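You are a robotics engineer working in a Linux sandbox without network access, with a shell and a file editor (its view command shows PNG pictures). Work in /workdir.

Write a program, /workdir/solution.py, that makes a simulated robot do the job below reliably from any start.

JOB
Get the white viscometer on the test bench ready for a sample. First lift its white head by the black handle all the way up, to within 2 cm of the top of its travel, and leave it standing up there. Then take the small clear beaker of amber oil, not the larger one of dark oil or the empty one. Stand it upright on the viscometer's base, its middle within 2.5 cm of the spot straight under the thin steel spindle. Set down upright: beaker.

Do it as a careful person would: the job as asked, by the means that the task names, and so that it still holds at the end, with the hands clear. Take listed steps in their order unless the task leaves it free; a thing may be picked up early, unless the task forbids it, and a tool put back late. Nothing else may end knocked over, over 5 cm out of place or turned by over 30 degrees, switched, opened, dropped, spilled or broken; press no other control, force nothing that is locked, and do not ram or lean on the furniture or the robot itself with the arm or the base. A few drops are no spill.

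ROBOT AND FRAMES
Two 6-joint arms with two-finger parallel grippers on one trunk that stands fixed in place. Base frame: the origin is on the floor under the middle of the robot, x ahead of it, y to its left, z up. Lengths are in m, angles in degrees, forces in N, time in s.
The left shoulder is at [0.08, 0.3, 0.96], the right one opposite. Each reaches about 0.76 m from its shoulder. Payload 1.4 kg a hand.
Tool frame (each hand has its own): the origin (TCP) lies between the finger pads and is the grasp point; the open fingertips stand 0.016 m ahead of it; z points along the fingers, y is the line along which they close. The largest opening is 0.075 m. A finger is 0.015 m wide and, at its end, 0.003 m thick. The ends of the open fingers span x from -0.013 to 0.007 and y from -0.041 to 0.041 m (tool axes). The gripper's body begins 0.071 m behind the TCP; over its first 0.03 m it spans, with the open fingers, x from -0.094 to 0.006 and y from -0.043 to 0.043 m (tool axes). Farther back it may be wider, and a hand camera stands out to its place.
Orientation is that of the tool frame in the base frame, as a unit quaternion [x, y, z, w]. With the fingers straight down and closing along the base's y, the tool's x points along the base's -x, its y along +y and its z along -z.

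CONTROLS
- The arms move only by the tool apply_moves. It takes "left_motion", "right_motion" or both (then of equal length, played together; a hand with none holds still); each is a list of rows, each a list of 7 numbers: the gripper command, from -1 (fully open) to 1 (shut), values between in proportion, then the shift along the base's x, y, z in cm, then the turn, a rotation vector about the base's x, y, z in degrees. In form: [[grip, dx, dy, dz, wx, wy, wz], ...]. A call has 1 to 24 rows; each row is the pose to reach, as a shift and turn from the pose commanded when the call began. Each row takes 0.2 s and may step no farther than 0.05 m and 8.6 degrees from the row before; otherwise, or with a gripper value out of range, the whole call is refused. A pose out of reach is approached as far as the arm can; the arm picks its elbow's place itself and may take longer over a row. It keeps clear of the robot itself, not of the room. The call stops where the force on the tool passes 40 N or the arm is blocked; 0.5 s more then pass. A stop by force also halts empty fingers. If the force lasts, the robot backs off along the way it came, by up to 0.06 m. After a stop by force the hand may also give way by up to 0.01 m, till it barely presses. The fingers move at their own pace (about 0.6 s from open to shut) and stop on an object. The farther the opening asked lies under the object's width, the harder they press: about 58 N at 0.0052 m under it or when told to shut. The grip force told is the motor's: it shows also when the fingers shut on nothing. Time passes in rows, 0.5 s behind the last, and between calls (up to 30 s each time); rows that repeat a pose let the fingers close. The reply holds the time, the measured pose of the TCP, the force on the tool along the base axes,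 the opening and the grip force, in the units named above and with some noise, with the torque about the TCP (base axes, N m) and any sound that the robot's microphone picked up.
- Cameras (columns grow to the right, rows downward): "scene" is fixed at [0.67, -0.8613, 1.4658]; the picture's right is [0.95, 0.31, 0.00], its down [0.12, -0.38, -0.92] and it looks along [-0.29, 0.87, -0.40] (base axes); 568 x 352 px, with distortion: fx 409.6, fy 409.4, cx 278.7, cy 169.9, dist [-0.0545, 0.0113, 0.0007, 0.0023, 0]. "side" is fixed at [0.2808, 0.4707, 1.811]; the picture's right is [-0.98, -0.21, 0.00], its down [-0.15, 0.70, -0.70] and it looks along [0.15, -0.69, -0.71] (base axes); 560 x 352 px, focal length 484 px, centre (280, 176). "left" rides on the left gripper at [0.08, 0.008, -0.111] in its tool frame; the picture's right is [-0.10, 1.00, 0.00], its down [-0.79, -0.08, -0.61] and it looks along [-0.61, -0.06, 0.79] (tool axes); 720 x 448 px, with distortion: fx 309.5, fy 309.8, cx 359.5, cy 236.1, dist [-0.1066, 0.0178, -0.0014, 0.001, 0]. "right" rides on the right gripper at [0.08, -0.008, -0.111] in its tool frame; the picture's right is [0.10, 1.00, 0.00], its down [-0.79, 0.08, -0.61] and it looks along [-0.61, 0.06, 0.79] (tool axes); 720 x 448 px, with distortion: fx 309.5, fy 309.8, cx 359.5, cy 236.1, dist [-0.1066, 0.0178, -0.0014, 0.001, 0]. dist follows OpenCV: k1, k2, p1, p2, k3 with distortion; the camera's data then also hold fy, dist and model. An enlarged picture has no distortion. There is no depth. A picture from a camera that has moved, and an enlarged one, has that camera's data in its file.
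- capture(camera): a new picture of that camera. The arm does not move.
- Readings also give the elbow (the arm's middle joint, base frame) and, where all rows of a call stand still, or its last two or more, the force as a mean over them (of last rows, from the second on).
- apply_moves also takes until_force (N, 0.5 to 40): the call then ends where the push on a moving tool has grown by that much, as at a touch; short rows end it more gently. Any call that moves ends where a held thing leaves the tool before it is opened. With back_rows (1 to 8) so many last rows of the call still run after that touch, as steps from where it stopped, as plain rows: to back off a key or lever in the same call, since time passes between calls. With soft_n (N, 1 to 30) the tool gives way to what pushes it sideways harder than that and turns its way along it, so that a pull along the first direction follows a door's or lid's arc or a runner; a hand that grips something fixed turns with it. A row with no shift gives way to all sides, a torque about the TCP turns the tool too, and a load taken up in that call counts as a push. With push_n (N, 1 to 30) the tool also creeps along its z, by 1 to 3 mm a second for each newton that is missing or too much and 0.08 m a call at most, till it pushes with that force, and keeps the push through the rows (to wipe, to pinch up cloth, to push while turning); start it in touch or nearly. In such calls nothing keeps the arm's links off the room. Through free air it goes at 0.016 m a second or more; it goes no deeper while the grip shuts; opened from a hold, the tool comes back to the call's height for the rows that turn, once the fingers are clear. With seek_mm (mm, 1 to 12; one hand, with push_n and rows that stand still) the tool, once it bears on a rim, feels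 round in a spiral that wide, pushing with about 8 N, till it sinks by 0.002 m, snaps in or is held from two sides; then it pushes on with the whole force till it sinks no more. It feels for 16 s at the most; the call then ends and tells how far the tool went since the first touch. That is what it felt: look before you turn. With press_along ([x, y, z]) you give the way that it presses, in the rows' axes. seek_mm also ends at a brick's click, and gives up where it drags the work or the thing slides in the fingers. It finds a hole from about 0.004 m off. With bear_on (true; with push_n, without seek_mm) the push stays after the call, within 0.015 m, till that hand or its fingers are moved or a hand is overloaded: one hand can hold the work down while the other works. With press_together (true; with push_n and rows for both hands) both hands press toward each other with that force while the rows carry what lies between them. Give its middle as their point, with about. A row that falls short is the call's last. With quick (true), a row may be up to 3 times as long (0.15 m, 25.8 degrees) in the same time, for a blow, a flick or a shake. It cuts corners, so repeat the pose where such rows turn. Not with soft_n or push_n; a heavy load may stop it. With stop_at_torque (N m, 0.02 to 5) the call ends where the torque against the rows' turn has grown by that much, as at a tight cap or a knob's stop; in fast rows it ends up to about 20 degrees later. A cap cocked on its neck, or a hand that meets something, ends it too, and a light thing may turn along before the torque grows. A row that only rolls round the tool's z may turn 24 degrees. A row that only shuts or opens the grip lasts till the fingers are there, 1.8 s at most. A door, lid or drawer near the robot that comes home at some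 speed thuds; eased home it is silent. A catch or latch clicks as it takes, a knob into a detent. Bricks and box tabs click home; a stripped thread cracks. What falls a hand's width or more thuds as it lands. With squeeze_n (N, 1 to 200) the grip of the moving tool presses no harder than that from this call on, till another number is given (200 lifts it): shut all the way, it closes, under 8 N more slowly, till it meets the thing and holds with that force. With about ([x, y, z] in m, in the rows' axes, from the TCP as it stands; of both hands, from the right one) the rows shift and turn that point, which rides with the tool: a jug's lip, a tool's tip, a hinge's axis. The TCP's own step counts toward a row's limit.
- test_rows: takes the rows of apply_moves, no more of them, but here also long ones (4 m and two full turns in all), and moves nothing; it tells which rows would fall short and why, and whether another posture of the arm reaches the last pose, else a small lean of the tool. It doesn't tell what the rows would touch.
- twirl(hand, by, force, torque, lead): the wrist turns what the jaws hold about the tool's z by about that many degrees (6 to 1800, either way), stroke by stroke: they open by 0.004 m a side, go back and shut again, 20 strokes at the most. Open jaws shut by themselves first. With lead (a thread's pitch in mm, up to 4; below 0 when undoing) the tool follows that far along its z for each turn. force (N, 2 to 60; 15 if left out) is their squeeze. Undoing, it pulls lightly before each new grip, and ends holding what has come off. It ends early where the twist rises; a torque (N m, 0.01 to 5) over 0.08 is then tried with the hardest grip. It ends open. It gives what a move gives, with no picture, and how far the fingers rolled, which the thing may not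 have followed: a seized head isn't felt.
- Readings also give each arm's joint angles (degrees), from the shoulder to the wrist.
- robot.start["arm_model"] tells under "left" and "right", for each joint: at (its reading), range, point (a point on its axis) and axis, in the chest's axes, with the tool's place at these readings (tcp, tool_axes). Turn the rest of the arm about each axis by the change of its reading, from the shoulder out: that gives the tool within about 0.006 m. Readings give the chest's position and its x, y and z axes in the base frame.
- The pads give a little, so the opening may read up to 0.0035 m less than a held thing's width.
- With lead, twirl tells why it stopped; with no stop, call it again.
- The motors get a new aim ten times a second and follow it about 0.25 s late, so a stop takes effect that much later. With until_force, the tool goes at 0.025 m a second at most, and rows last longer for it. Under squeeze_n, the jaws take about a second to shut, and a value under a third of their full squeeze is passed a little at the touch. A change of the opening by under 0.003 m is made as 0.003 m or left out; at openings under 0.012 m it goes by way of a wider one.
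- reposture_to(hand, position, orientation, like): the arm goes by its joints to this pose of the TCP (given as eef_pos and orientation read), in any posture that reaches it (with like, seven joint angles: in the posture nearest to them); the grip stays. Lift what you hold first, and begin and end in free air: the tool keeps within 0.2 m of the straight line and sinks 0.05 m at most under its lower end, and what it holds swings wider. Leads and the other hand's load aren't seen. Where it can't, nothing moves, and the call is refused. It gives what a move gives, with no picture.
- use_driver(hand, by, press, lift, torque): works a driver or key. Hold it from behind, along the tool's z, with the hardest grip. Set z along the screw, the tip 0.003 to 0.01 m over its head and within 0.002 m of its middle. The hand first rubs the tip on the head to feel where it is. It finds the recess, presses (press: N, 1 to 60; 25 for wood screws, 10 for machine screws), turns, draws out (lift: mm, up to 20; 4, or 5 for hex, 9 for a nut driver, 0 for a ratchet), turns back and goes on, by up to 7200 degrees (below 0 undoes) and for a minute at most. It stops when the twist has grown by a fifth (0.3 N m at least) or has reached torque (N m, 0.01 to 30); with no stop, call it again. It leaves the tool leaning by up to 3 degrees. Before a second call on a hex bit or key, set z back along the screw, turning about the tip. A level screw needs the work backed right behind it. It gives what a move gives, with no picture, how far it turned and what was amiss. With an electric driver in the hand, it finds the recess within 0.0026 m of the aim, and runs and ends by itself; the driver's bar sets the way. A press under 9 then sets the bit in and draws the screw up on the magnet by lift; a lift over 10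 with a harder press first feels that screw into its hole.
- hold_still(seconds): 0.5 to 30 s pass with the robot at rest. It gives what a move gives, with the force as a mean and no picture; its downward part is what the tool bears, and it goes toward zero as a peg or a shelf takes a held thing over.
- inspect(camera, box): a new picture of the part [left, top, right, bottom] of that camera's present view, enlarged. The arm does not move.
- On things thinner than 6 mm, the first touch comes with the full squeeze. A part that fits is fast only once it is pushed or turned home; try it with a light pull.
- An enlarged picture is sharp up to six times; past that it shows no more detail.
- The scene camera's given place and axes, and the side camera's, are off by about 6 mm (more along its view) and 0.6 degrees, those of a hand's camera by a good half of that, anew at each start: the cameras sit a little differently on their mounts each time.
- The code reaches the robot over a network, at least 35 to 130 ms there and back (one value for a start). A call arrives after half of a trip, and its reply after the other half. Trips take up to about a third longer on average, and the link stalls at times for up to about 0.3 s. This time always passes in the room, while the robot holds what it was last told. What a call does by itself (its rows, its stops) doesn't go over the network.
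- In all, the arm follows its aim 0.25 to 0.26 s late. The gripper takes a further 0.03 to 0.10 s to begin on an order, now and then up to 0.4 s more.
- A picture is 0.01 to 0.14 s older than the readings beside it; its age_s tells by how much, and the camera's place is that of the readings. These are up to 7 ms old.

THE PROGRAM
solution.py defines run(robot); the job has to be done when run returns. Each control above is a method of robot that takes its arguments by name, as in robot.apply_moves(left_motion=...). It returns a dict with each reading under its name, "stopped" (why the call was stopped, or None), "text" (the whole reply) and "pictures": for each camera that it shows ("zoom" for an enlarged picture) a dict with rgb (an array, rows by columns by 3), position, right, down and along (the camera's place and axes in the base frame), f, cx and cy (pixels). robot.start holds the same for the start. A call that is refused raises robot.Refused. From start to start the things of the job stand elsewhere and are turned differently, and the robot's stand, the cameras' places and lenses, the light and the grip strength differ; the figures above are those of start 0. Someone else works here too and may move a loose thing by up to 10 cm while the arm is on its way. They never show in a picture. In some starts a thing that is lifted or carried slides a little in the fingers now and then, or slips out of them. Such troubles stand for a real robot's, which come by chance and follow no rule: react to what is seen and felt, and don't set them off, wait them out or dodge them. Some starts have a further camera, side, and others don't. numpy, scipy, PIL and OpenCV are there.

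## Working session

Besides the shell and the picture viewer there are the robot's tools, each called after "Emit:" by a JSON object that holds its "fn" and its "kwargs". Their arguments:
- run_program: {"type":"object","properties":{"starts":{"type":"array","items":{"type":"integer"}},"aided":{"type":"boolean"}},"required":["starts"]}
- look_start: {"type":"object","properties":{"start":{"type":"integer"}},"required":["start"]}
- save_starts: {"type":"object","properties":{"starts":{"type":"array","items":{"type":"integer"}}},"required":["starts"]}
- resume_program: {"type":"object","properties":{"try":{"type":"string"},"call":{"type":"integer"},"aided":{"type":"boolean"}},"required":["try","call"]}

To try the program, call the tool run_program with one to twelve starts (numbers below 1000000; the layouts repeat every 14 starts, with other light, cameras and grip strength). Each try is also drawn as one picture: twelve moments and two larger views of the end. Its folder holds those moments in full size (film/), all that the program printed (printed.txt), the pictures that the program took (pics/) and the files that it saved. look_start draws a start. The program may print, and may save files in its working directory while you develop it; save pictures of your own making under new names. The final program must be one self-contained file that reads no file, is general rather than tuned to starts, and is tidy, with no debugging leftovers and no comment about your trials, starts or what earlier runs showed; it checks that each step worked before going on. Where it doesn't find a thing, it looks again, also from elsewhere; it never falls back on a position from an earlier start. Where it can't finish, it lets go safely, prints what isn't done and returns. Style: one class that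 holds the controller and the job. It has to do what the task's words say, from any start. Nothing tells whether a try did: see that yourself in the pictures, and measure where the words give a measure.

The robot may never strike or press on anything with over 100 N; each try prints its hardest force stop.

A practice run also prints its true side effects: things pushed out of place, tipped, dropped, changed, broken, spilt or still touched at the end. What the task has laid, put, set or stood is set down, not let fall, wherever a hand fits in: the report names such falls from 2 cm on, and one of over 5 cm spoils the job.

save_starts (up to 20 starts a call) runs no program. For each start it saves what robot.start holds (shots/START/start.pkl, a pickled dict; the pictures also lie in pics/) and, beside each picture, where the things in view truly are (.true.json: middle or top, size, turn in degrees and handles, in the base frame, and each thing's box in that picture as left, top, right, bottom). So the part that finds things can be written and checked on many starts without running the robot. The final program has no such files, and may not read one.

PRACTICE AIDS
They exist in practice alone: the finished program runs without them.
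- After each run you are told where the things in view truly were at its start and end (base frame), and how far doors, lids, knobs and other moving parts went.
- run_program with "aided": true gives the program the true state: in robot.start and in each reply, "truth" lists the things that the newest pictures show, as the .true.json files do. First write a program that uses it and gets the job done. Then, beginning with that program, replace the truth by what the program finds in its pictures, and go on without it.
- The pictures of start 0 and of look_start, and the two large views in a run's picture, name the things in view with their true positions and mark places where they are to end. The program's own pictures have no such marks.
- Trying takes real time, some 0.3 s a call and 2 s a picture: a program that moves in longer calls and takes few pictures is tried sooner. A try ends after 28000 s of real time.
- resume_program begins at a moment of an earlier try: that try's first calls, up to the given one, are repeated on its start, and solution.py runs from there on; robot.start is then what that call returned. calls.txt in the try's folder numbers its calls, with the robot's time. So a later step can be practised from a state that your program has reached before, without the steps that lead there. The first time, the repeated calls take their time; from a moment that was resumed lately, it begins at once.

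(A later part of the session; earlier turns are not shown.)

View /workdir/pics/m.png

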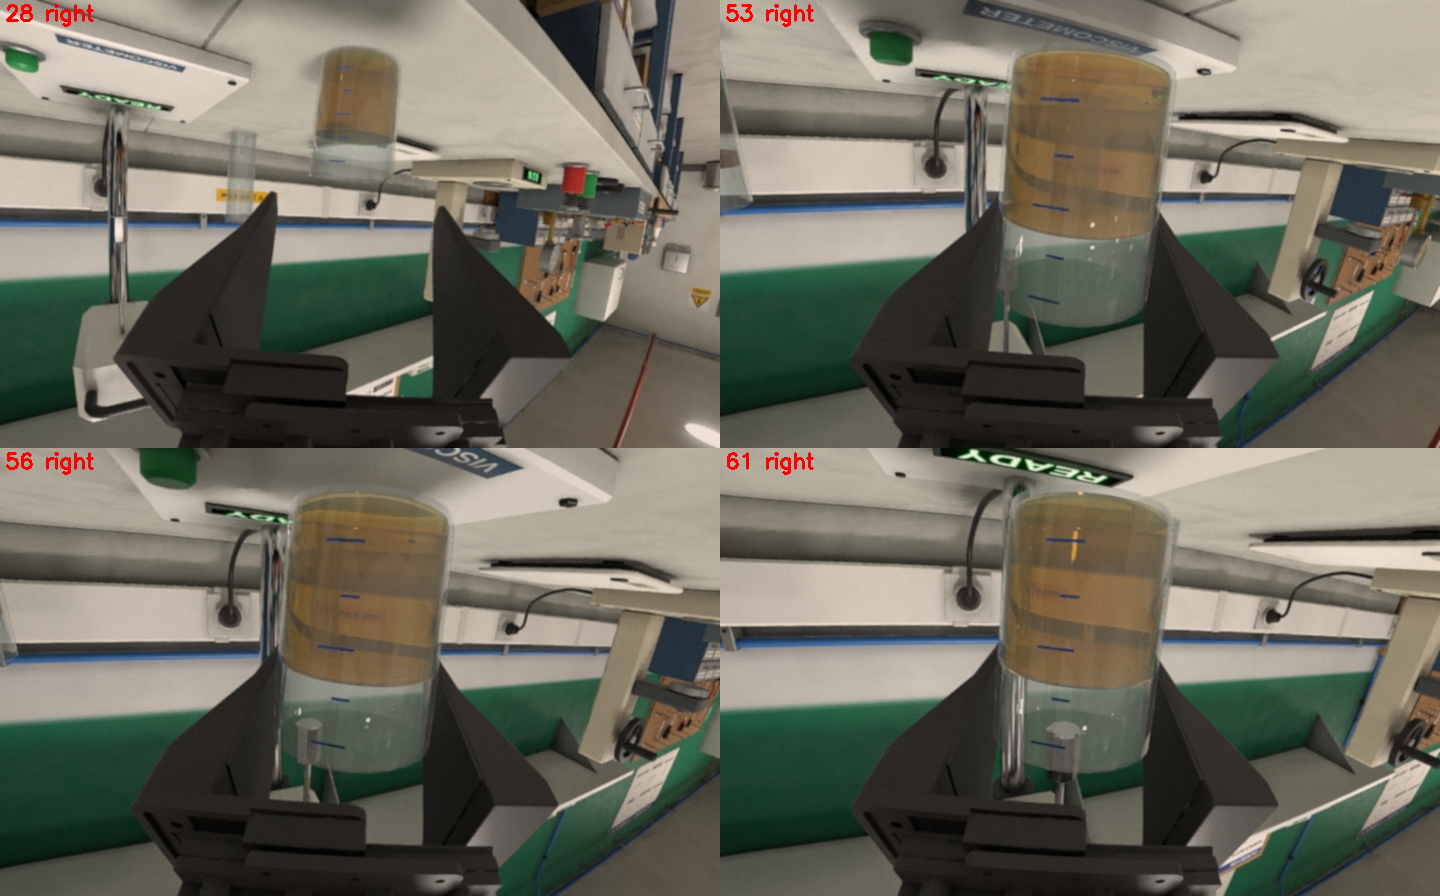

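```bash
cd /workdir; ls; wc job.py dbg.py; cat job.py | sed -n 1,420p
```

```text
ba0.py
ba1.py
ctl.py
dbg.py
exp1.py
exp2.py
job.py
job_v0.py
lg.py
model3.py
pics
rec.py
rp.py
runs
shots
sm.sh
solution.py
start0
t1.py
t10.py
t11.py
t12.py
t13.py
t14.py
t15.py
t16.py
t17.py
t18.py
t2.py
t3.py
t4.py
t5.py
t6.py
t7.py
t8.py
t9.py
tools.py
vis.py
  697  3950 34850 job.py
   57   183  3015 dbg.py
  754  4133 37865 total
"""Raise the viscometer's head by its handle, then stand the beaker of amber oil under the spindle.

The hands' cameras track the marks on the viscometer's base. One estimate, refined by every picture, holds the
viscometer's place, the height of its head, each camera's seat on its mount and the errors of the joint readings.
The viscometer's frame has its origin on the base under the spindle, with x toward the column.
"""

from functools import partial
from types import SimpleNamespace

import cv2
import numpy as np
from scipy.optimize import least_squares
from scipy.spatial.transform import Rotation

HANDS = ("left", "right")
SIDE = {"left": 1, "right": -1}
JOINTS = [0, 1, 3, 4, 5, 6]
STIFFNESS = np.array([80, 80, 80, 12, 10, 10])
OPENING = 0.075
UP = np.array([0.0, 0.0, 1.0])
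YAW, LIFT = 3, 4

BENCH_HEIGHT = 0.86
PLATE_HEIGHT = 0.016
PLATE_CORNERS = np.array([[-0.09, -0.09], [0.16, 0.09]])
BUTTON = np.array([-0.03, -0.065, 0.009])
HANDLE = np.array([-0.072, 0.0, 0.174])
TRAVEL = 0.105

BEAKER_RADIUS = 0.033
BEAKER_LOAD = 3.0
GRIP_HEIGHT = 0.064
CARRY_TILT = 70
CLEARANCE = 0.015

# Distance before the beaker, height over its foot, tilt of the hand and tolerance, for each stage of closing in.
APPROACH = ((0.12, 0.125, 60, 0.008), (0.075, 0.074, CARRY_TILT, 0.004), (0.035, 0.067, CARRY_TILT, 0.002),
            (0.0, GRIP_HEIGHT, CARRY_TILT, 0.002))
# Place of the left hand over the bench, its azimuth and its tilt; the right hand mirrors them.
VIEWPOINTS = (((0.28, 0.17, 1.12), -30, 35), ((0.36, 0.14, 1.13), -10, 42), ((0.30, 0.30, 1.10), -10, 28),
              ((0.30, 0.12, 1.06), -50, 20), ((0.34, 0.34, 1.10), -35, 42), ((0.30, 0.36, 1.10), 20, 30))


def ring(x, y, heights, radius, count=24):
    angles = np.linspace(0, 2 * np.pi, count, endpoint=False)
    return np.array([[x + radius * np.cos(a), y + radius * np.sin(a), z] for z in heights for a in angles])


def turn(vector):
    return cv2.Rodrigues(np.array(vector, float))[0]


def turn_between(start, end):
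    return Rotation.from_matrix(end @ start.T).as_rotvec()


def heading(azimuth):
    return np.array([np.cos(azimuth), np.sin(azimuth), 0.0])


def tool_axes(azimuth, tilt, roll=0):
    """Fingers tilted from straight down toward the azimuth (radians); tilt and roll are in degrees."""
    return Rotation.from_euler("ZYZ", [azimuth, np.radians(180 - tilt), np.radians(roll)]).as_matrix()


def mark(colour, parts, anchor, surround=None):
    """A landmark: convex parts of one colour, the point they stand for, and the area that is compared."""
    return SimpleNamespace(colour=colour, parts=parts, anchor=np.array(anchor, float), surround=surround)


def plate_marks():
    """The button, the screws, and the ends of the label and of the display."""
    def strip(near, far, half, z):
        return np.array([[x, y, z] for x in (near, far) for y in (-half, half)])

    marks = [mark("green", [ring(*BUTTON[:2], (0.005, 0.0135), 0.0085)], BUTTON, ring(*BUTTON[:2], (0, 0.018), 0.016))]
    for side in (1, -1):
        for x in (-0.078, 0.148):
            y = side * 0.078
            marks.append(mark("dark", [ring(x, y, (0, 0.002), 0.0035)], (x, y, 0.001), ring(x, y, (0, 0.002), 0.008)))
        marks.append(mark("dark", [strip(-0.0845, -0.070, 0.039, 0)], (-0.077, side * 0.035, 0),
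                          ring(-0.077, side * 0.035, (0,), 0.013)))
        marks.append(mark("dark", [strip(0.061, 0.0895, 0.054, 0.0015)], (0.075, side * 0.048, 0),
                          ring(0.075, side * 0.048, (0,), 0.02)))
    return marks


def handle_mark():
    """The handle: a tube bent to a U."""
    ball = 0.0046 * np.vstack([ring(0, 0, (np.sin(e),), np.cos(e), 12) for e in np.radians(range(-90, 91, 30))])
    bend = [(0.01 - 0.01 * np.sin(a), 0.0175 + 0.01 * np.cos(a)) for a in np.radians([0, 30, 60, 90])]
    half = [(0.029, 0.0275)] + bend
    path = HANDLE + np.array([(x, y, 0) for x, y in half] + [(x, -y, 0) for x, y in half[::-1]])
    return mark("dark", [np.vstack([a + ball, b + ball]) for a, b in zip(path, path[1:])], HANDLE)


def finger_marks():
    """The open fingertips, in the tool frame."""
    sections = ((0.016, (0.0065, -0.0045), 0.0027), (-0.006, (0.007, -0.018), 0.0068))
    marks = []
    for side in (1, -1):
        y = side * OPENING / 2
        shape = [(x, y + side * out, z) for z, xs, thick in sections for x in xs for out in (0, thick)]
        marks.append(mark("fingers", [np.array(shape)], (0.003, y, 0.012), ring(0.002, y, (0.008, 0.02), 0.008)))
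    return marks


PLATE_MARKS, HANDLE_MARK, FINGER_MARKS = plate_marks(), handle_mark(), finger_marks()
OIL = ring(0, 0, (0.003, 0.0585), 0.030, 48)
NORMALS = np.array([heading(a)[:2] for a in np.radians(range(360))]).T


def make_view(picture):
    """A picture with its light and colour cast evened out, its colour maps and its camera's data."""
    image = picture["rgb"].astype(np.float32) + 4
    light = image.mean(axis=2)
    grey = (np.ptp(image, axis=2) < 0.25 * light) & (light >= np.median(light)) & (image.max(axis=2) < 250)
    image /= np.median(image[grey] / light[grey, None], axis=0) * np.median(light[grey])
    red, green, blue = cv2.GaussianBlur(image, (0, 0), 0.8).transpose(2, 0, 1)
    maps = {"dark": -cv2.morphologyEx(image[..., 0], cv2.MORPH_OPEN, np.ones((3, 3))),
            "green": green - np.maximum(red, blue),
            "amber": np.minimum(red - blue, 2.5 * (green - blue)) / (red + blue + 0.1),
            "light": (red + green + blue) / 3}
    return SimpleNamespace(
        maps=maps, size=np.array(light.shape[::-1]), position=np.array(picture["position"], float),
        axes=Rotation.from_matrix(np.array([picture[k] for k in ("right", "down", "along")]).T).as_matrix(),
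        focal=np.array([picture["f"], picture.get("fy", picture["f"])]),
        centre=np.array([picture["cx"], picture["cy"]]) - 0.5,
        distortion=np.array(picture.get("dist", np.zeros(5)), float))


def project(view, pose, points):
    local = (np.asarray(points) - pose[0]) @ pose[1]
    x, y = (local[..., i] / np.maximum(local[..., 2], 0.01) for i in (0, 1))
    k1, k2, p1, p2, k3 = view.distortion
    r2 = x * x + y * y
    gain = 1 + r2 * (k1 + r2 * (k2 + r2 * k3))
    bent = [x * gain + 2 * p1 * x * y + p2 * (r2 + 2 * x * x), y * gain + 2 * p2 * x * y + p1 * (r2 + 2 * y * y)]
    return np.stack(bent, axis=-1) * view.focal + view.centre


def paint(outlines, corner, size):
    """How much of each pixel of a window the convex hulls of the outlines cover."""
    canvas = np.zeros(size[::-1] * 4, np.uint8)
    for outline in outlines:
        points = np.clip((outline - corner + 0.5) * 4 - 0.5, -1e4, 1e4) * 16
        cv2.fillConvexPoly(canvas, cv2.convexHull(points.round().astype(np.int32)), 255, shift=4)
    return cv2.resize(canvas, tuple(size), interpolation=cv2.INTER_AREA).astype(np.float32) / 255


def match_mark(view, landmark, to_pixels, reach):
    """The best correlation of a landmark within reach of where it is expected, and its anchor's pixel there."""
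    anchor = to_pixels(landmark.anchor)
    if np.any(anchor < 3) or np.any(anchor > view.size - 4):
        return 0, anchor
    outlines = [to_pixels(part) for part in landmark.parts]
    area = outlines if landmark.surround is None else [to_pixels(landmark.surround)]
    low = np.maximum(np.floor(np.vstack(area).min(axis=0)).astype(int) - 4, 0)
    high = np.minimum(np.ceil(np.vstack(area).max(axis=0)).astype(int) + 5, view.size)
    margin = 7 if landmark.surround is None else 3
    mask = cv2.dilate((paint(area, low, high - low) > 0).astype(np.float32), np.ones((margin, margin)))
    template = cv2.GaussianBlur(paint(outlines, low, high - low), (0, 0), 0.8)
    if template[mask > 0].std() < 0.02:
        return 0, anchor
    padded = np.pad(view.maps[landmark.colour], reach, mode="edge")
    window = padded[low[1]:high[1] + 2 * reach, low[0]:high[0] + 2 * reach]
    score = np.nan_to_num(cv2.matchTemplate(window, template, cv2.TM_CCOEFF_NORMED, mask=mask), posinf=0, neginf=0)
    row, column = np.unravel_index(score.argmax(), score.shape)
    if min(row, column) == 0 or max(row, column) == 2 * reach:
        return 0, anchor
    peaks = (score[row, column - 1:column + 2], score[row - 1:row + 2, column])
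    fraction = [(a - c) / (2 * (a - 2 * b + c) - 1e-9) for a, b, c in peaks]
    return score[row, column], anchor + [column - reach, row - reach] + fraction


def patches(mask, least, most):
    """The outlines of the patches of a mask whose area lies in a range, largest first."""
    mask = cv2.morphologyEx(mask.astype(np.uint8), cv2.MORPH_OPEN, np.ones((3, 3)))
    outlines = cv2.findContours(mask, cv2.RETR_EXTERNAL, cv2.CHAIN_APPROX_NONE)[0]
    outlines = sorted(outlines, key=cv2.contourArea, reverse=True)
    return [outline[:, 0] for outline in outlines if least < cv2.contourArea(outline) < most]


def grow(mask, pixels):
    return cv2.dilate(mask.astype(np.uint8), np.ones((2 * pixels + 1,) * 2)) > 0


def fit_oil(to_pixels, edge, foot, height, spread):
    """Fits the outline of the oil to points on its edge, with the beaker's foot near a given height."""
    along = edge[::len(edge) // 150 + 1] @ NORMALS + 1

    def misfit(foot, slack):
        outside = (along - (to_pixels(OIL + foot) @ NORMALS).max(axis=0)).max(axis=1)
        damped = np.sign(outside) * slack * np.sqrt(np.log1p((outside / slack) ** 2))
        return np.r_[damped * np.sqrt(8 / len(along)), (foot[2] - height) / spread]

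    for slack in (5, 1.5):
        foot = least_squares(misfit, foot, args=(slack,), x_scale=0.01, max_nfev=30).x
    return foot


def rate_oil(view, outline, amber, hidden):
    """How well an outline holds oil: the amber share inside it, less that of a band around it."""
    inside = paint([outline], np.zeros(2), view.size) > 0.5
    shown = inside & ~hidden
    if shown.sum() < max(200, 0.6 * cv2.contourArea(cv2.convexHull(outline.astype(np.float32)))):
        return 0
    if not 0.06 < np.median(view.maps["amber"][shown]) < 0.36:
        return 0
    band = grow(inside, int(0.1 * np.sqrt(inside.sum())) + 3) & ~grow(inside, 2)
    return amber[shown].mean() - amber[band].mean()


class ViscometerJob:
    def __init__(self, robot):
        self.robot = robot
        self.reading = robot.start
        self.model = robot.start["arm_model"]
        self.chest = np.array(robot.start["chest position"])
        self.grip = {hand: -1.0 for hand in HANDS}
        self.backdrop = {hand: np.float32(0.5) for hand in HANDS}
        self.handle_known = False
        self.beaker = None
        self.hold = None
        spreads = {"viscometer": [0.3, 0.3, 0.01, 0.5, 0.004]}
        for hand in HANDS:
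            spreads[hand + " mount"] = [0.006] * 3 + [0.004] * 3
            spreads[hand + " joints"] = np.radians([0.8, 0.8, 1.0, 2.5, 2.5, 3.0])
        ends = np.cumsum([len(spread) for spread in spreads.values()])
        self.slot = {name: np.arange(end - len(spread), end) for (name, spread), end in zip(spreads.items(), ends)}
        self.state = np.zeros(ends[-1])
        self.state[:3] = 0.6, 0, BENCH_HEIGHT + PLATE_HEIGHT
        self.covariance = np.diag(np.concatenate(list(spreads.values())) ** 2)

    # Kinematics

    def chain(self, hand, angles):
        """The tool's position and axes at these joint angles, and the Jacobian (turn, then shift)."""
        model = self.model[hand]
        rotation, shift, axes, points = np.eye(3), self.chest, [], []
        for joint, angle in zip(JOINTS, angles):
            axis, point = np.array(model["axis"][joint]), np.array(model["point"][joint])
            axes.append(rotation @ axis)
            points.append(rotation @ point + shift)
            rotation = rotation @ turn(axis * (angle - np.radians(model["at"][joint])))
            shift = points[-1] - rotation @ point
        position = rotation @ model["tcp"] + shift
        jacobian = np.hstack([axes, np.cross(axes, position - np.array(points))]).T
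        return position, rotation @ np.array(model["tool_axes"]).T, jacobian

    def solve_arm(self, hand, position, axes):
        """The joint angles for a pose, their Jacobian, and whether they reach it with a bent elbow."""
        low, high = np.radians(np.array(self.model[hand]["range"])[JOINTS]).T + [[0.03], [-0.03]]
        angles = np.radians([0, 20, 90, 0, 90, 0])
        angles[0] = self.bearing(hand, position) * self.model[hand]["axis"][0][2]
        for _ in range(40):
            at, facing, jacobian = self.chain(hand, angles)
            miss = np.r_[turn_between(facing, axes), position - at]
            if np.abs(miss).max() < 1e-4:
                break
            step = np.linalg.solve(jacobian.T @ jacobian + 1e-4 * np.eye(6), jacobian.T @ miss)
            angles = np.clip(angles + step / max(1, np.abs(step).max() / 0.4), low, high)
        return SimpleNamespace(angles=angles, jacobian=jacobian,
                               reached=np.abs(miss).max() < 1e-3 and angles[2] > np.radians(25))

    def root(self, hand):
        return self.chest + self.model[hand]["point"][0]

    def bearing(self, hand, point):
        offset = point - self.root(hand)
        return np.arctan2(offset[1], offset[0])

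    def distance(self, hand, point):
        return np.linalg.norm((point - self.root(hand))[:2])

    def hands_by_distance(self, point):
        return sorted(HANDS, key=lambda hand: self.distance(hand, point))

    def read_pose(self, hand):
        axes = Rotation.from_quat(self.reading[hand + "_orientation"]).as_matrix()
        return np.array(self.reading[hand + "_eef_pos"]), axes

    def read_jacobian(self, hand):
        return self.chain(hand, np.radians(self.reading[hand + "_joint angles"])[JOINTS])[2]

    def true_pose(self, hand):
        position, axes = self.read_pose(hand)
        error = self.read_jacobian(hand) @ self.state[self.slot[hand + " joints"]]
        return position + error[3:], turn(error[:3]) @ axes

    def pose_to_read(self, hand, position, axes):
        error = self.solve_arm(hand, position, axes).jacobian @ self.state[self.slot[hand + " joints"]]
        return position - error[3:], turn(-error[:3]) @ axes

    def reaches(self, hand, position, axes):
        return self.solve_arm(hand, *self.pose_to_read(hand, position, axes)).reached

    # Motion

    def play(self, hand, steps, **options):
        """Plays rows given as (shift, turn) in metres and radians; a stop raises RuntimeError."""
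        rows = [[self.grip[hand], *map(float, np.r_[np.multiply(shift, 100), np.degrees(rotation)])]
                for shift, rotation in steps]
        self.reading = self.robot.apply_moves(**{hand + "_motion": rows}, **options)
        if self.reading["stopped"]:
            raise RuntimeError(self.reading["stopped"])

    def shift(self, hand, offset, rotation=np.zeros(3), step=0.03):
        count = int(np.ceil(max(np.linalg.norm(offset) / step, np.degrees(np.linalg.norm(rotation)) / 7, 1)))
        for done in range(0, count, 24):
            shares = np.arange(1, min(24, count - done) + 1) / count
            self.play(hand, [(offset * share, rotation * share) for share in shares])

    def move(self, hand, position, axes, tolerance=0.012, step=0.03):
        """Goes to a true pose, and corrects for what the soft joints fall short by."""
        position, axes = self.pose_to_read(hand, position, axes)
        for gain in (1, 0.8, 0.8, 0.8):
            at, facing = self.read_pose(hand)
            offset, rotation = position - at, turn_between(facing, axes)
            if np.linalg.norm(offset) < tolerance and np.linalg.norm(rotation) < 5 * tolerance:
                break
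            self.shift(hand, offset * gain, rotation * gain, step)

    def stroke(self, hand, heights, loads):
        """Moves straight up or down, the command leading each joint by as much as the load bends it."""
        start, axes = self.read_pose(hand)
        arms = [self.solve_arm(hand, start + height * UP, axes) for height in heights]
        poses = [self.chain(hand, arm.angles + arm.jacobian[5] * load / STIFFNESS) for arm, load in zip(arms, loads)]
        self.play(hand, [(pose[0] - poses[0][0], turn_between(poses[0][1], pose[1])) for pose in poses[1:]])
        return self.read_pose(hand)[0][2] - start[2]

    def set_grip(self, hand, width, **options):
        self.grip[hand] = float(1 - 2 * width / OPENING)
        self.play(hand, np.zeros((2, 2, 3)), **options)

    def width(self, hand):
        return self.reading[hand + "_gripper_width"]

    def park(self, hand):
        self.move(hand, np.array([0.26, SIDE[hand] * 0.33, 1.10]), tool_axes(0, 30), 0.03)

    def take_turn(self, hand):
        """Gets the other hand out of the way."""
        self.park(HANDS[1 - HANDS.index(hand)])

    def hover(self, hand, point, before, height, tilt):
        """Goes to where the hand's camera looks down on a point from before it."""
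        azimuth = self.bearing(hand, point)
        position = self.root(hand) + heading(azimuth) * np.clip(self.distance(hand, point) - before, 0.2, 0.5)
        position[2] = self.state[2] + height
        self.move(hand, position, tool_axes(azimuth, tilt))

    def let_go(self, hand):
        """Sets down what is held, opens the hand, and draws it back along the fingers and up."""
        if self.hold is not None and self.width(hand) > BEAKER_RADIUS:
            self.set_down(hand)
        self.hold = None
        self.set_grip(hand, OPENING)
        position, axes = self.true_pose(hand)
        back = np.clip(self.distance(hand, position) - 0.25, 0.05, 0.10)
        self.shift(hand, -back * axes[:, 2], step=0.0125)
        position, axes = self.true_pose(hand)
        if position[2] < self.state[2] + 0.13:
            self.shift(hand, (self.state[2] + 0.14 - position[2]) * UP - 0.02 * axes[:, 2])

    # Sight

    def look(self, hand):
        view = make_view(self.robot.capture(camera=hand)["pictures"][hand])
        view.hand, view.tool, view.jacobian = hand, self.read_pose(hand), self.read_jacobian(hand)
        joints = self.slot[hand + " joints"]
        self.covariance[joints, joints] += np.radians([0.1, 0.1, 0.15, 0.3, 0.3, 0.3]) ** 2
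        if hand in self.backdrop and self.width(hand) > OPENING - 0.001:
            self.see_fingers(view)
        return view

    def mounted_pose(self, view, state):
        mount = state[self.slot[view.hand + " mount"]]
        return view.position + view.axes @ mount[3:], view.axes @ turn(mount[:3])

    def camera_pose(self, view, state):
        position, axes = self.mounted_pose(view, state)
        error = view.jacobian @ state[self.slot[view.hand + " joints"]]
        rotation = turn(error[:3])
        return view.tool[0] + error[3:] + rotation @ (position - view.tool[0]), rotation @ axes

    def on_viscometer(self, points, state=None):
        """Points of the viscometer in the base frame; those of its head ride up with it."""
        state = self.state if state is None else state
        points = np.asarray(points)
        return points @ turn(state[YAW] * UP).T + state[:3] + (points[..., 2:] > 0.1) * state[LIFT] * UP

    def from_spot(self, point):
        return (point - self.state[:3]) @ turn(self.state[YAW] * UP)

    def viscometer_pixels(self, view, state, points):
        return project(view, self.camera_pose(view, state), self.on_viscometer(points, state))

    def finger_pixels(self, view, state, points):
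        return project(view, self.mounted_pose(view, state), points @ view.tool[1].T + view.tool[0])

    def fit_state(self, to_pixels, points, pixels, guess):
        """The estimate that best agrees both with what is known so far and with the points seen at these pixels."""
        root = np.linalg.cholesky(self.covariance)

        def misfit(scaled):
            miss = (to_pixels(self.state + root @ scaled, points) - pixels).ravel() / 0.8
            return np.r_[miss / (1 + (miss / 2) ** 2) ** 0.25, scaled]

        fit = least_squares(misfit, np.linalg.solve(root, guess - self.state), max_nfev=25, xtol=1e-4, ftol=1e-4)
        state = self.state + root @ fit.x
        return SimpleNamespace(state=state, covariance=root @ np.linalg.inv(fit.jac.T @ fit.jac) @ root.T,
                               surprise=np.linalg.norm(fit.x),
                               hits=np.sum(np.linalg.norm(to_pixels(state, points) - pixels, axis=1) < 2))

    def track(self, view, marks, to_pixels, guess, reaches, likeness, least):
        """Matches landmarks ever closer around a guess, and keeps the result if enough of them agree."""
        for reach in reaches:
            matches = [(m.anchor, *match_mark(view, m, partial(to_pixels, guess), reach)) for m in marks]
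```

```bash
cd /workdir; cat job.py | sed -n 421,1100p
```

```text
            found = [(anchor, pixel) for anchor, score, pixel in matches if score > likeness]
            if len(found) < min(least, 3):
                return False
            fit = self.fit_state(to_pixels, *map(np.array, zip(*found)), guess)
            guess = fit.state
        if fit.hits < least or fit.surprise > 5:
            return False
        self.state, self.covariance = fit.state, fit.covariance
        return True

    def see_fingers(self, view):
        """Finds how the camera sits, from the fingertips: they alone stay dark in picture after picture."""
        self.backdrop[view.hand] = np.maximum(self.backdrop[view.hand], np.minimum(view.maps["light"], 0.75))
        view.maps["fingers"] = -self.backdrop[view.hand]
        if self.track(view, FINGER_MARKS, partial(self.finger_pixels, view), self.state, (24, 6), 0.93, 2):
            del self.backdrop[view.hand]

    def viscometer_guesses(self, view):
        """The estimate as it stands, then estimates that put the button on one of the green spots in view."""
        yield self.state
        for outline in patches(view.maps["green"] > 0.12, 8, 2500)[:12]:
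            fit = self.fit_state(partial(self.viscometer_pixels, view), BUTTON[None], outline.mean(axis=0), self.state)
            for yaw in np.radians([0, 14, -14, 28, -28, 42, -42]):
                if fit.hits and fit.surprise < 4 and yaw ** 2 <= 4 * self.covariance[YAW, YAW]:
                    guess = fit.state.copy()
                    guess[YAW] = self.state[YAW] + yaw
                    guess[:3] += self.on_viscometer(BUTTON, fit.state) - self.on_viscometer(BUTTON, guess)
                    yield guess

    def see_viscometer(self, view):
        marks = PLATE_MARKS + [HANDLE_MARK] * self.handle_known
        return any(self.track(view, marks, partial(self.viscometer_pixels, view), guess, (10, 5, 3), 0.7, 5)
                   for guess in self.viscometer_guesses(view))

    def see_handle(self, view):
        """Measures afresh how high the head stands."""
        self.handle_known = False
        if not self.see_viscometer(view):
            return False
        to_pixels = partial(self.viscometer_pixels, view)
        guesses = np.tile(self.state, (25, 1))
        guesses[:, LIFT] = np.linspace(-0.008, TRAVEL + 0.008, 25)
        scores = [match_mark(view, HANDLE_MARK, partial(to_pixels, guess), 6)[0] for guess in guesses]
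        if max(scores) > 0.8:
            self.state = guesses[np.argmax(scores)]
            self.covariance[LIFT], self.covariance[:, LIFT] = 0, 0
            self.covariance[LIFT, LIFT] = 0.01 ** 2
            self.handle_known = self.track(view, [HANDLE_MARK], to_pixels, self.state, (8, 3), 0.8, 1)
        return self.handle_known

    def support(self, point, margin=0.0):
        """The height of the base where a point lies over it or within a margin of it, else that of the bench."""
        local = self.from_spot(point)[:2]
        return self.state[2] - PLATE_HEIGHT * (np.linalg.norm(local - np.clip(local, *PLATE_CORNERS)) > margin)

    def see_beaker(self, view, within=None):
        """Looks for an amber column of the small beaker's size: anywhere, or within a distance of its last place."""
        pose = self.camera_pose(view, self.state)
        to_pixels = partial(project, view, pose)
        hidden = (view.maps["light"] < 0.4) & (np.abs(view.maps["amber"]) < 0.06)
        cut_off = grow(np.pad(hidden[1:-1, 1:-1], 1, constant_values=True), 3)
        best, best_rating = None, 0.72
        for threshold in (0.03, 0.055, 0.09):
            amber = (view.maps["amber"] > threshold) & ~hidden
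            for outline in patches(amber, 200, 1.5e5)[:10]:
                edge = outline[~cut_off[outline[:, 1], outline[:, 0]]]
                ray = pose[1] @ np.r_[(outline.mean(axis=0) - view.centre) / view.focal, 1]
                foot = pose[0] + ray * view.focal[0] * np.sqrt(0.0036 / cv2.contourArea(outline)) - OIL.mean(axis=0)
                if within and cv2.pointPolygonTest(outline, tuple(to_pixels(self.beaker + OIL.mean(axis=0))), False) > 0:
                    foot = self.beaker
                if len(edge) < 30 or abs(foot[2] - self.state[2]) > 0.2:
                    continue
                if self.hold is None:
                    for _ in range(2):
                        foot = fit_oil(to_pixels, edge, foot, self.support(foot), 0.003)
                else:
                    foot = fit_oil(to_pixels, edge, foot, self.beaker[2], 0.02)
                if np.linalg.norm(foot - self.beaker) < within if within else abs(foot[2] - self.support(foot)) < 0.015:
                    rating = rate_oil(view, to_pixels(OIL + foot), amber, hidden)
                    if rating > best_rating:
                        best, best_rating = foot, rating
        if best is not None:
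            self.beaker = best
        self.rating = best_rating
        return best is not None

    def search(self, see, name):
        """Looks from one viewpoint after another till a thing is seen."""
        for place, azimuth, tilt in VIEWPOINTS:
            for hand in self.hands_by_distance(self.state[:3]):
                self.take_turn(hand)
                self.move(hand, np.multiply(place, (1, SIDE[hand], 1)), tool_axes(np.radians(SIDE[hand] * azimuth), tilt))
                if see(self.look(hand)):
                    return
        raise RuntimeError(f"the {name} was not found")

    def inspect_viscometer(self, hand):
        """Looks at the viscometer from close by, else from elsewhere, and returns the view."""
        self.take_turn(hand)
        self.hover(hand, self.state[:3], 0.28, 0.25, 44)
        view = self.look(hand)
        if not self.see_handle(view):
            self.search(self.see_handle, "handle")
        return view

    # The head

    def head_is_up(self):
        return self.state[LIFT] > TRAVEL - 0.011

    def lift_head(self, hand, pull):
        """Takes the handle between a finger above and one below, and pulls it up against the end of its travel."""
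        off_axis = self.bearing(hand, self.on_viscometer(HANDLE)) - self.state[YAW]
        axes = tool_axes(self.state[YAW] + np.clip(0.6 * off_axis, -0.3, 0.3), 85, -90 * SIDE[hand])
        self.move(hand, self.on_viscometer(HANDLE) - 0.13 * axes[:, 2] + 0.03 * UP, axes)
        self.see_viscometer(self.look(hand))
        self.set_grip(hand, 0.055)
        self.move(hand, self.on_viscometer(HANDLE) - 0.06 * axes[:, 2], axes, 0.004)
        self.see_viscometer(self.look(hand))
        self.move(hand, self.on_viscometer(HANDLE) + 0.002 * axes[:, 2], axes, 0.003, 0.015)
        self.set_grip(hand, 0, squeeze_n=45)
        if not 0.005 < self.width(hand) < 0.014:
            raise RuntimeError("the handle is not in the fingers")
        rest = TRAVEL - self.state[LIFT]
        self.handle_known = False
        self.stroke(hand, np.interp(range(25), (6, 17, 18, 24), (0, rest + 0.02, rest + 0.02, rest - 0.002)),
                    np.interp(range(25), (0, 6, 18, 24), (0, pull, pull, 0)))

    def raise_head(self):
        hand = self.hands_by_distance(self.state[:3])[0]
        self.inspect_viscometer(hand)
        for pull in (17, 20, 23, 26):
            if self.head_is_up():
                return
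            self.attempt(hand, partial(self.lift_head, hand, pull))
            self.inspect_viscometer(hand)
        if not self.head_is_up():
            raise RuntimeError("the head does not stay at the top")

    # The beaker

    def approach_pose(self, hand, before, height, tilt):
        azimuth = self.bearing(hand, self.beaker)
        return self.beaker - before * heading(azimuth) + height * UP, tool_axes(azimuth, tilt)

    def can_take(self, hand):
        return all(self.reaches(hand, *self.approach_pose(hand, *stage[:3])) for stage in APPROACH)

    def pick_up(self, hand):
        """Closes in on the beaker by stages, with a look after each, and lifts it just clear."""
        self.take_turn(hand)
        self.hover(hand, self.beaker, 0.19, 0.19, 35)
        view = self.look(hand)
        self.see_viscometer(view)
        if not self.see_beaker(view, 0.04):
            raise RuntimeError("the beaker is not where it was")
        for before, height, tilt, tolerance in APPROACH:
            self.move(hand, *self.approach_pose(hand, before, height, tilt), tolerance, max(0.012, 0.25 * before))
            if not self.see_beaker(self.look(hand), 0.01 + 0.2 * before):
                raise RuntimeError("the beaker is not where it was")
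        self.set_grip(hand, 0, squeeze_n=25)
        self.check_hold(hand)
        self.stroke(hand, np.interp(range(7), (3, 6), (0, CLEARANCE)), np.interp(range(7), (0, 3), (0, BEAKER_LOAD)))
        self.check_hold(hand)

    def check_hold(self, hand):
        """Checks that the beaker is in the fingers, and measures where its foot hangs in the tool frame."""
        position, axes = self.true_pose(hand)
        if self.hold is not None:
            self.beaker = position + axes @ self.hold
        if abs(self.width(hand) - 2 * BEAKER_RADIUS) > 0.006 or not self.see_beaker(self.look(hand), 0.03):
            raise RuntimeError("the beaker is not in the fingers")
        self.hold = (self.beaker - position) @ axes
        if position[2] - self.beaker[2] > GRIP_HEIGHT + 0.016:
            raise RuntimeError("the beaker has slid down in the fingers")

    def placing(self, hand, goal):
        """A place at the goal or just short of it that the hand reaches, headed as nearly as it can like the viscometer."""
        bearing = self.bearing(hand, goal)
        for short, share in ((0, 0.3), (0.004, 0.3), (0.004, 0.6), (0.008, 0.6), (0.008, 1), (0.012, 1)):
            place, azimuth = goal - short * heading(bearing), share * bearing + (1 - share) * self.state[YAW]
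            if self.reaches(hand, place + (GRIP_HEIGHT + CLEARANCE) * UP, tool_axes(azimuth, CARRY_TILT)):
                return place, azimuth
        return None

    def route(self, goal):
        """Short stages from the beaker to a goal that enter the base from its front, clear of the button."""
        start, end = self.from_spot(self.beaker)[:2], self.from_spot(goal)[:2]
        corners = [start]
        if start[0] > -0.1 and abs(start[1]) > 0.05:
            corners.append((-0.13, start[1]))
        if abs(start[1]) > 0.02 and end[0] > -0.1:
            corners.append((-0.09, 0))
        points = [start]
        for first, second in zip(corners, corners[1:] + [end]):
            count = int(np.linalg.norm(np.subtract(second, first)) / 0.06) + 1
            points.extend(np.linspace(first, second, count + 1)[1:])
        return self.on_viscometer(np.c_[points, np.zeros(len(points))])

    def carry(self, hand):
        """Carries the beaker low and upright to the spot or, if that is out of reach, to before the viscometer."""
        placing = self.placing(hand, self.state[:3]) or self.placing(hand, self.on_viscometer((-0.17, 0, 0)))
        if placing is None:
            raise RuntimeError("the viscometer is out of reach")
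        goal, last = placing
        points = self.route(goal)
        floors = [self.support(point, BEAKER_RADIUS + 0.015) for point in points]
        azimuths = np.linspace(self.bearing(hand, self.beaker), last, len(points))
        for i, (point, azimuth) in enumerate(zip(points, azimuths)):
            axes = tool_axes(azimuth, CARRY_TILT)
            foot = np.r_[point[:2], max(floors[max(i - 1, 0):i + 2]) + CLEARANCE]
            self.move(hand, foot - axes @ self.hold, axes, 0.004, 0.015)
            self.check_hold(hand)

    def set_down(self, hand):
        """Lowers the beaker till the hand follows no farther."""
        position, axes = self.true_pose(hand)
        foot = position + axes @ self.hold
        gap = max(foot[2] - self.support(foot), 0)
        gap += self.stroke(hand, np.linspace(0, -gap, 5), np.full(5, BEAKER_LOAD))
        for load in np.arange(BEAKER_LOAD, -4, -1):
            sunk = self.stroke(hand, (0, -0.001, -0.002), (load, load - 0.5, load - 1))
            gap += sunk
            if sunk > -0.001 and load <= 1:
                break

    def bring_beaker(self, hand):
        self.pick_up(hand)
        self.carry(hand)

    def beaker_is_placed(self):
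        return np.linalg.norm(self.from_spot(self.beaker)[:2]) < 0.018

    def place_beaker(self):
        hands = self.hands_by_distance(self.state[:3])
        self.search(self.see_beaker, "beaker of amber oil")
        for _ in range(8):
            hand = next(filter(self.can_take, hands), None)
            if hand is None:
                raise RuntimeError("the beaker is out of reach")
            self.attempt(hand, partial(self.bring_beaker, hand))
            if not self.see_beaker(self.inspect_viscometer(hands[0])):
                self.search(self.see_beaker, "beaker of amber oil")
            if self.beaker_is_placed():
                return
        raise RuntimeError("the beaker does not get to the spot")

    # The job

    def attempt(self, hand, step):
        """Tries a step and lets go afterward, however it went."""
        try:
            step()
        except (RuntimeError, self.robot.Refused) as trouble:
            print(f"Letting go to try again: {trouble}.")
        self.let_go(hand)

    def run(self):
        undone = ["raise the head", "stand the beaker under the spindle"]
        try:
            for hand in HANDS:
                position = self.read_pose(hand)[0]
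                self.move(hand, position + max(1.0 - position[2], 0) * np.array([-0.2, 0, 1]), tool_axes(0, 5), 0.03)
            self.search(self.see_viscometer, "viscometer")
            self.raise_head()
            undone = undone[1:]
            self.place_beaker()
            undone = [] if self.head_is_up() else ["keep the head up"]
            for hand in HANDS:
                self.park(hand)
        except (RuntimeError, self.robot.Refused) as trouble:
            print(f"Stopped: {trouble}.")
        print("Not done: " + "; ".join(undone) + "." if undone else "Done: the head is up and the beaker is under the spindle.")


def run(robot):
    ViscometerJob(robot).run()
```

```bash
cd /workdir; cat dbg.py sm.sh lg.py t18.py rp.py; ls -d tries/* runs/* 2>/dev/null | tail -20
```

```text
import pickle, time
class Rec:
    def __init__(s,r): s.r=r;s.start=r.start;s.Refused=r.Refused;s.log=[('start',{},r.start)];s.truth={};s.note(r.start);s.J=None
    def note(s,o):
        for t in o.get('truth') or []: s.truth[t['name']]=t
    def __getattr__(s,k):
        f=getattr(s.r,k)
        def g(**kw):
            o=f(**kw);s.log.append((k,dict(kw,state=s.J.state.copy(),cov=s.J.covariance.copy() if k=='capture' else None,caller=CALLER[-1:]),o));s.note(o)
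            if o.get('stopped') or 'out of reach' in o.get('text',''): P('  !',o['stopped'],[l[:150] for l in o['text'].split('\n') if 'reach' in l])
            return o
        return g
CALLER=[];LINES=[];REC=None
def P(*a): LINES.append(' '.join(map(str,(len(REC.log)-1,)+a)))
def mm(x): return np.round(np.asarray(x)*1000).astype(int).tolist()
def run(robot):
    global REC
    R=REC=Rec(robot);J=R.J=ViscometerJob(R)
    def wrap(name,after):
        f=getattr(J,name)
        def g(*a,**k):
            t=time.process_time();CALLER.append(name)
            try: r=f(*a,**k)
            except Exception as e: P(name,'EXC',repr(e)[:150]);raise
            finally: CALLER.pop()
            P(name,r if isinstance(r,(bool,np.bool_)) else '',after(r,*a),'%.1fs'%(time.process_time()-t));return r
        setattr(J,name,g)
    def vis(r,v):
        e=mm(J.state[:3]-R.truth['viscometer pad']['top']) if 'viscometer pad' in R.truth else mm(J.state[:3])
        return v.hand,e,'yaw %.1f lift %.0f'%(np.degrees(J.state[3]),J.state[4]*1000),np.degrees(J.state[J.slot[v.hand+' joints']]).round(1).tolist()
    def bk(r,v,*a):
        if J.beaker is None: return
        e=J.beaker
        if 'fresh oil beaker' in R.truth: e=e-(np.array(R.truth['fresh oil beaker']['centre'])-[0,0,.045])
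        p,A=J.true_pose(v.hand);az=np.arctan2(A[1,2],A[0,2])
        return v.hand,mm(e),'rel',mm((J.beaker-p)@turn(az*UP)),'tilt %.1f'%np.degrees(np.arccos(-A[2,2])),'w',J.width(v.hand),'r%.2f'%J.rating
    if False:
        real=J.see_beaker
        def helped(v,*a):
            ok=real(v,*a);t=[t for t in R.log[-1][2].get('truth',[]) if t['name']=='fresh oil beaker']
            if t:
                foot=np.array(t[0]['centre'])-[0,0,.045]
                if not ok or np.linalg.norm(J.beaker-foot)>.015:
                    P('  HELPED',ok,ok and mm(J.beaker-foot))
                    if a and J.beaker is not None and np.linalg.norm(J.beaker-foot)>.03: return False
                    J.beaker=foot;return True
            return ok
        J.see_beaker=helped
    wrap('see_viscometer',vis);wrap('see_handle',vis);wrap('see_beaker',bk)
    wrap('see_fingers',lambda r,v:(v.hand,v.hand not in J.backdrop,mm(J.state[J.slot[v.hand+' mount']])))
    wrap('stroke',lambda r,h,hs,ls:(mm(hs[-1]),mm(r),J.reading[h+'_force'],J.width(h)))
    for n in('pick_up','carry','let_go','lift_head','set_down'): wrap(n,lambda r,*a:a)
    try: J.run()
    finally:
        pickle.dump(R.log,open('log.pkl','wb'));open('trace.txt','w').write('\n'.join(LINES)+'\n')
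#!/bin/bash
for d in runs/$1_start*; do echo "== $d"; grep -E "False \('(left|right)', \[|see_beaker False|EXC|HELPED|  ! " $d/trace.txt | cut -c1-${2:-150}; grep -E "see_fingers.*True" $d/trace.txt | cut -c1-40 | tr '\n' ' '; grep stroke $d/trace.txt | sed -E 's/^([0-9]+) stroke  \((-?[0-9]+), (-?[0-9]+),.*/\1:\2>\3/' | tr '\n' ' '; echo; done
import pickle,sys,numpy as np
from tools import *
def loadlog(r): return pickle.load(open(f'runs/{r}/log.pkl','rb'))
if __name__=='__main__':
    L=loadlog(sys.argv[1])
    if sys.argv[2]=='m':
        for i in range(int(sys.argv[3]),int(sys.argv[4])):
            k,kw,o=L[i]
            if k=='apply_moves':
                h='left' if 'left_motion' in kw else 'right';m=kw[h+'_motion']
                print(i,h[0],len(m),[round(x,2) for x in m[-1]],o[h+'_eef_pos'],o[h+'_joint angles'],o[h+'_force'],o[h+'_gripper_width'])
    else:
        ims=[]
        for i in map(int,sys.argv[3:]):
            k,kw,o=L[i];im=o['pictures'][kw['camera']]['rgb'].copy();cv2.putText(im,f"{i} {kw['camera']}",(5,20),0,.7,(255,0,0),2);ims.append(im)
        montage(ims,'pics/m.png',3 if len(ims)>4 else 2,.75 if len(ims)>4 else 1)
import sys
from rp import *
L=pickle.load(open(f'runs/{sys.argv[1]}/log.pkl','rb'));r=R();r.start=L[0][2];J=ViscometerJob(r)
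h=sys.argv[2];p,A=J.read_pose(h)
for i,(k,kw,o) in enumerate(L):
    if k=='capture' and i>=int(sys.argv[3]):
        pc=o['pictures'][kw['camera']];q,B=J.read_pose(h);m=np.array([.08,.008*SIDE[h],-.111])
        print(i,'capture t',o.get('time'),'cam moved',((pc['position']-(q+B@m))*1000).round(1),pc.get('age_s'))
    if k=='apply_moves':
        J.reading=o
        if h+'_motion' in kw:
            m=np.array(kw[h+'_motion'][-1]);p=p+m[1:4]/100;A=turn(np.radians(m[4:]))@A
            if o['stopped'] or 'out of reach' in o['text']: p,A=J.read_pose(h);print('reset')
            if i>=int(sys.argv[3]):
                s=J.solve_arm(h,p,A);q=np.array(o[h+'_joint angles'])[JOINTS]
                print(i,o['time'],len(kw[h+'_motion']),'cmd',p.round(3),np.degrees(s.angles).round(1),'meas-cmd',(q-np.degrees(s.angles)).round(1),((J.read_pose(h)[0]-p)*1000).round())
"""replay helper: yields (run, index, J, view, truth, kw) for each capture, with the logged state"""
import pickle,numpy as np,cv2
from tools import *
from job import *
import job
class R: pass
def views(run,sel=None):
    L=pickle.load(open(f'runs/{run}/log.pkl','rb'));r=R();r.start=L[0][2];J=ViscometerJob(r);rd_=r.start
    caps=[i for i,e in enumerate(L) if e[0]=='capture']
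    for i,(k,kw,o) in enumerate(L):
        if k=='apply_moves': rd_=o
        if k=='capture' and (sel is None or i in sel):
            J.reading=rd_;J.backdrop={};r.capture=lambda camera:o
            J.state=kw['state'].copy();J.covariance=kw['cov'].copy()
            v=J.look(kw['camera']);v.rgb=o['pictures'][kw['camera']]['rgb']
            v.after=L[i+1][1]['state'] if i+1<len(L) else J.state
            yield i,J,v,{t['name']:t for t in o.get('truth') or []},kw
def crop(src,px,size=300,polys=(),k=.8):
    c=px.mean(0);Z=size/2/(np.ptp(px,axis=0).max()*k);M=np.array([[Z,0,size/2-Z*c[0]],[0,Z,size/2-Z*c[1]]])
    x=cv2.warpAffine(src,M,(size,size),flags=cv2.INTER_CUBIC)
    for p,col,hull in polys:
        q=((p@M[:,:2].T+M[:,2])*16).astype(np.int32);cv2.polylines(x,[cv2.convexHull(q) if hull else q],True,col,1,cv2.LINE_AA,shift=4)
    return x
def grey(m,top): return np.repeat((np.clip(m/top*.8+.2,0,1)*255).astype(np.uint8)[...,None],3,2)
runs/002_start13
runs/002_start3
runs/003_start3
runs/004_start3
runs/005_start3
runs/006_start3
runs/007_start3
runs/008_start3
runs/009_start3
runs/010_start3
runs/010_start4
runs/011_start0
runs/011_start1
runs/011_start11
runs/011_start12
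runs/011_start5
runs/011_start9
```

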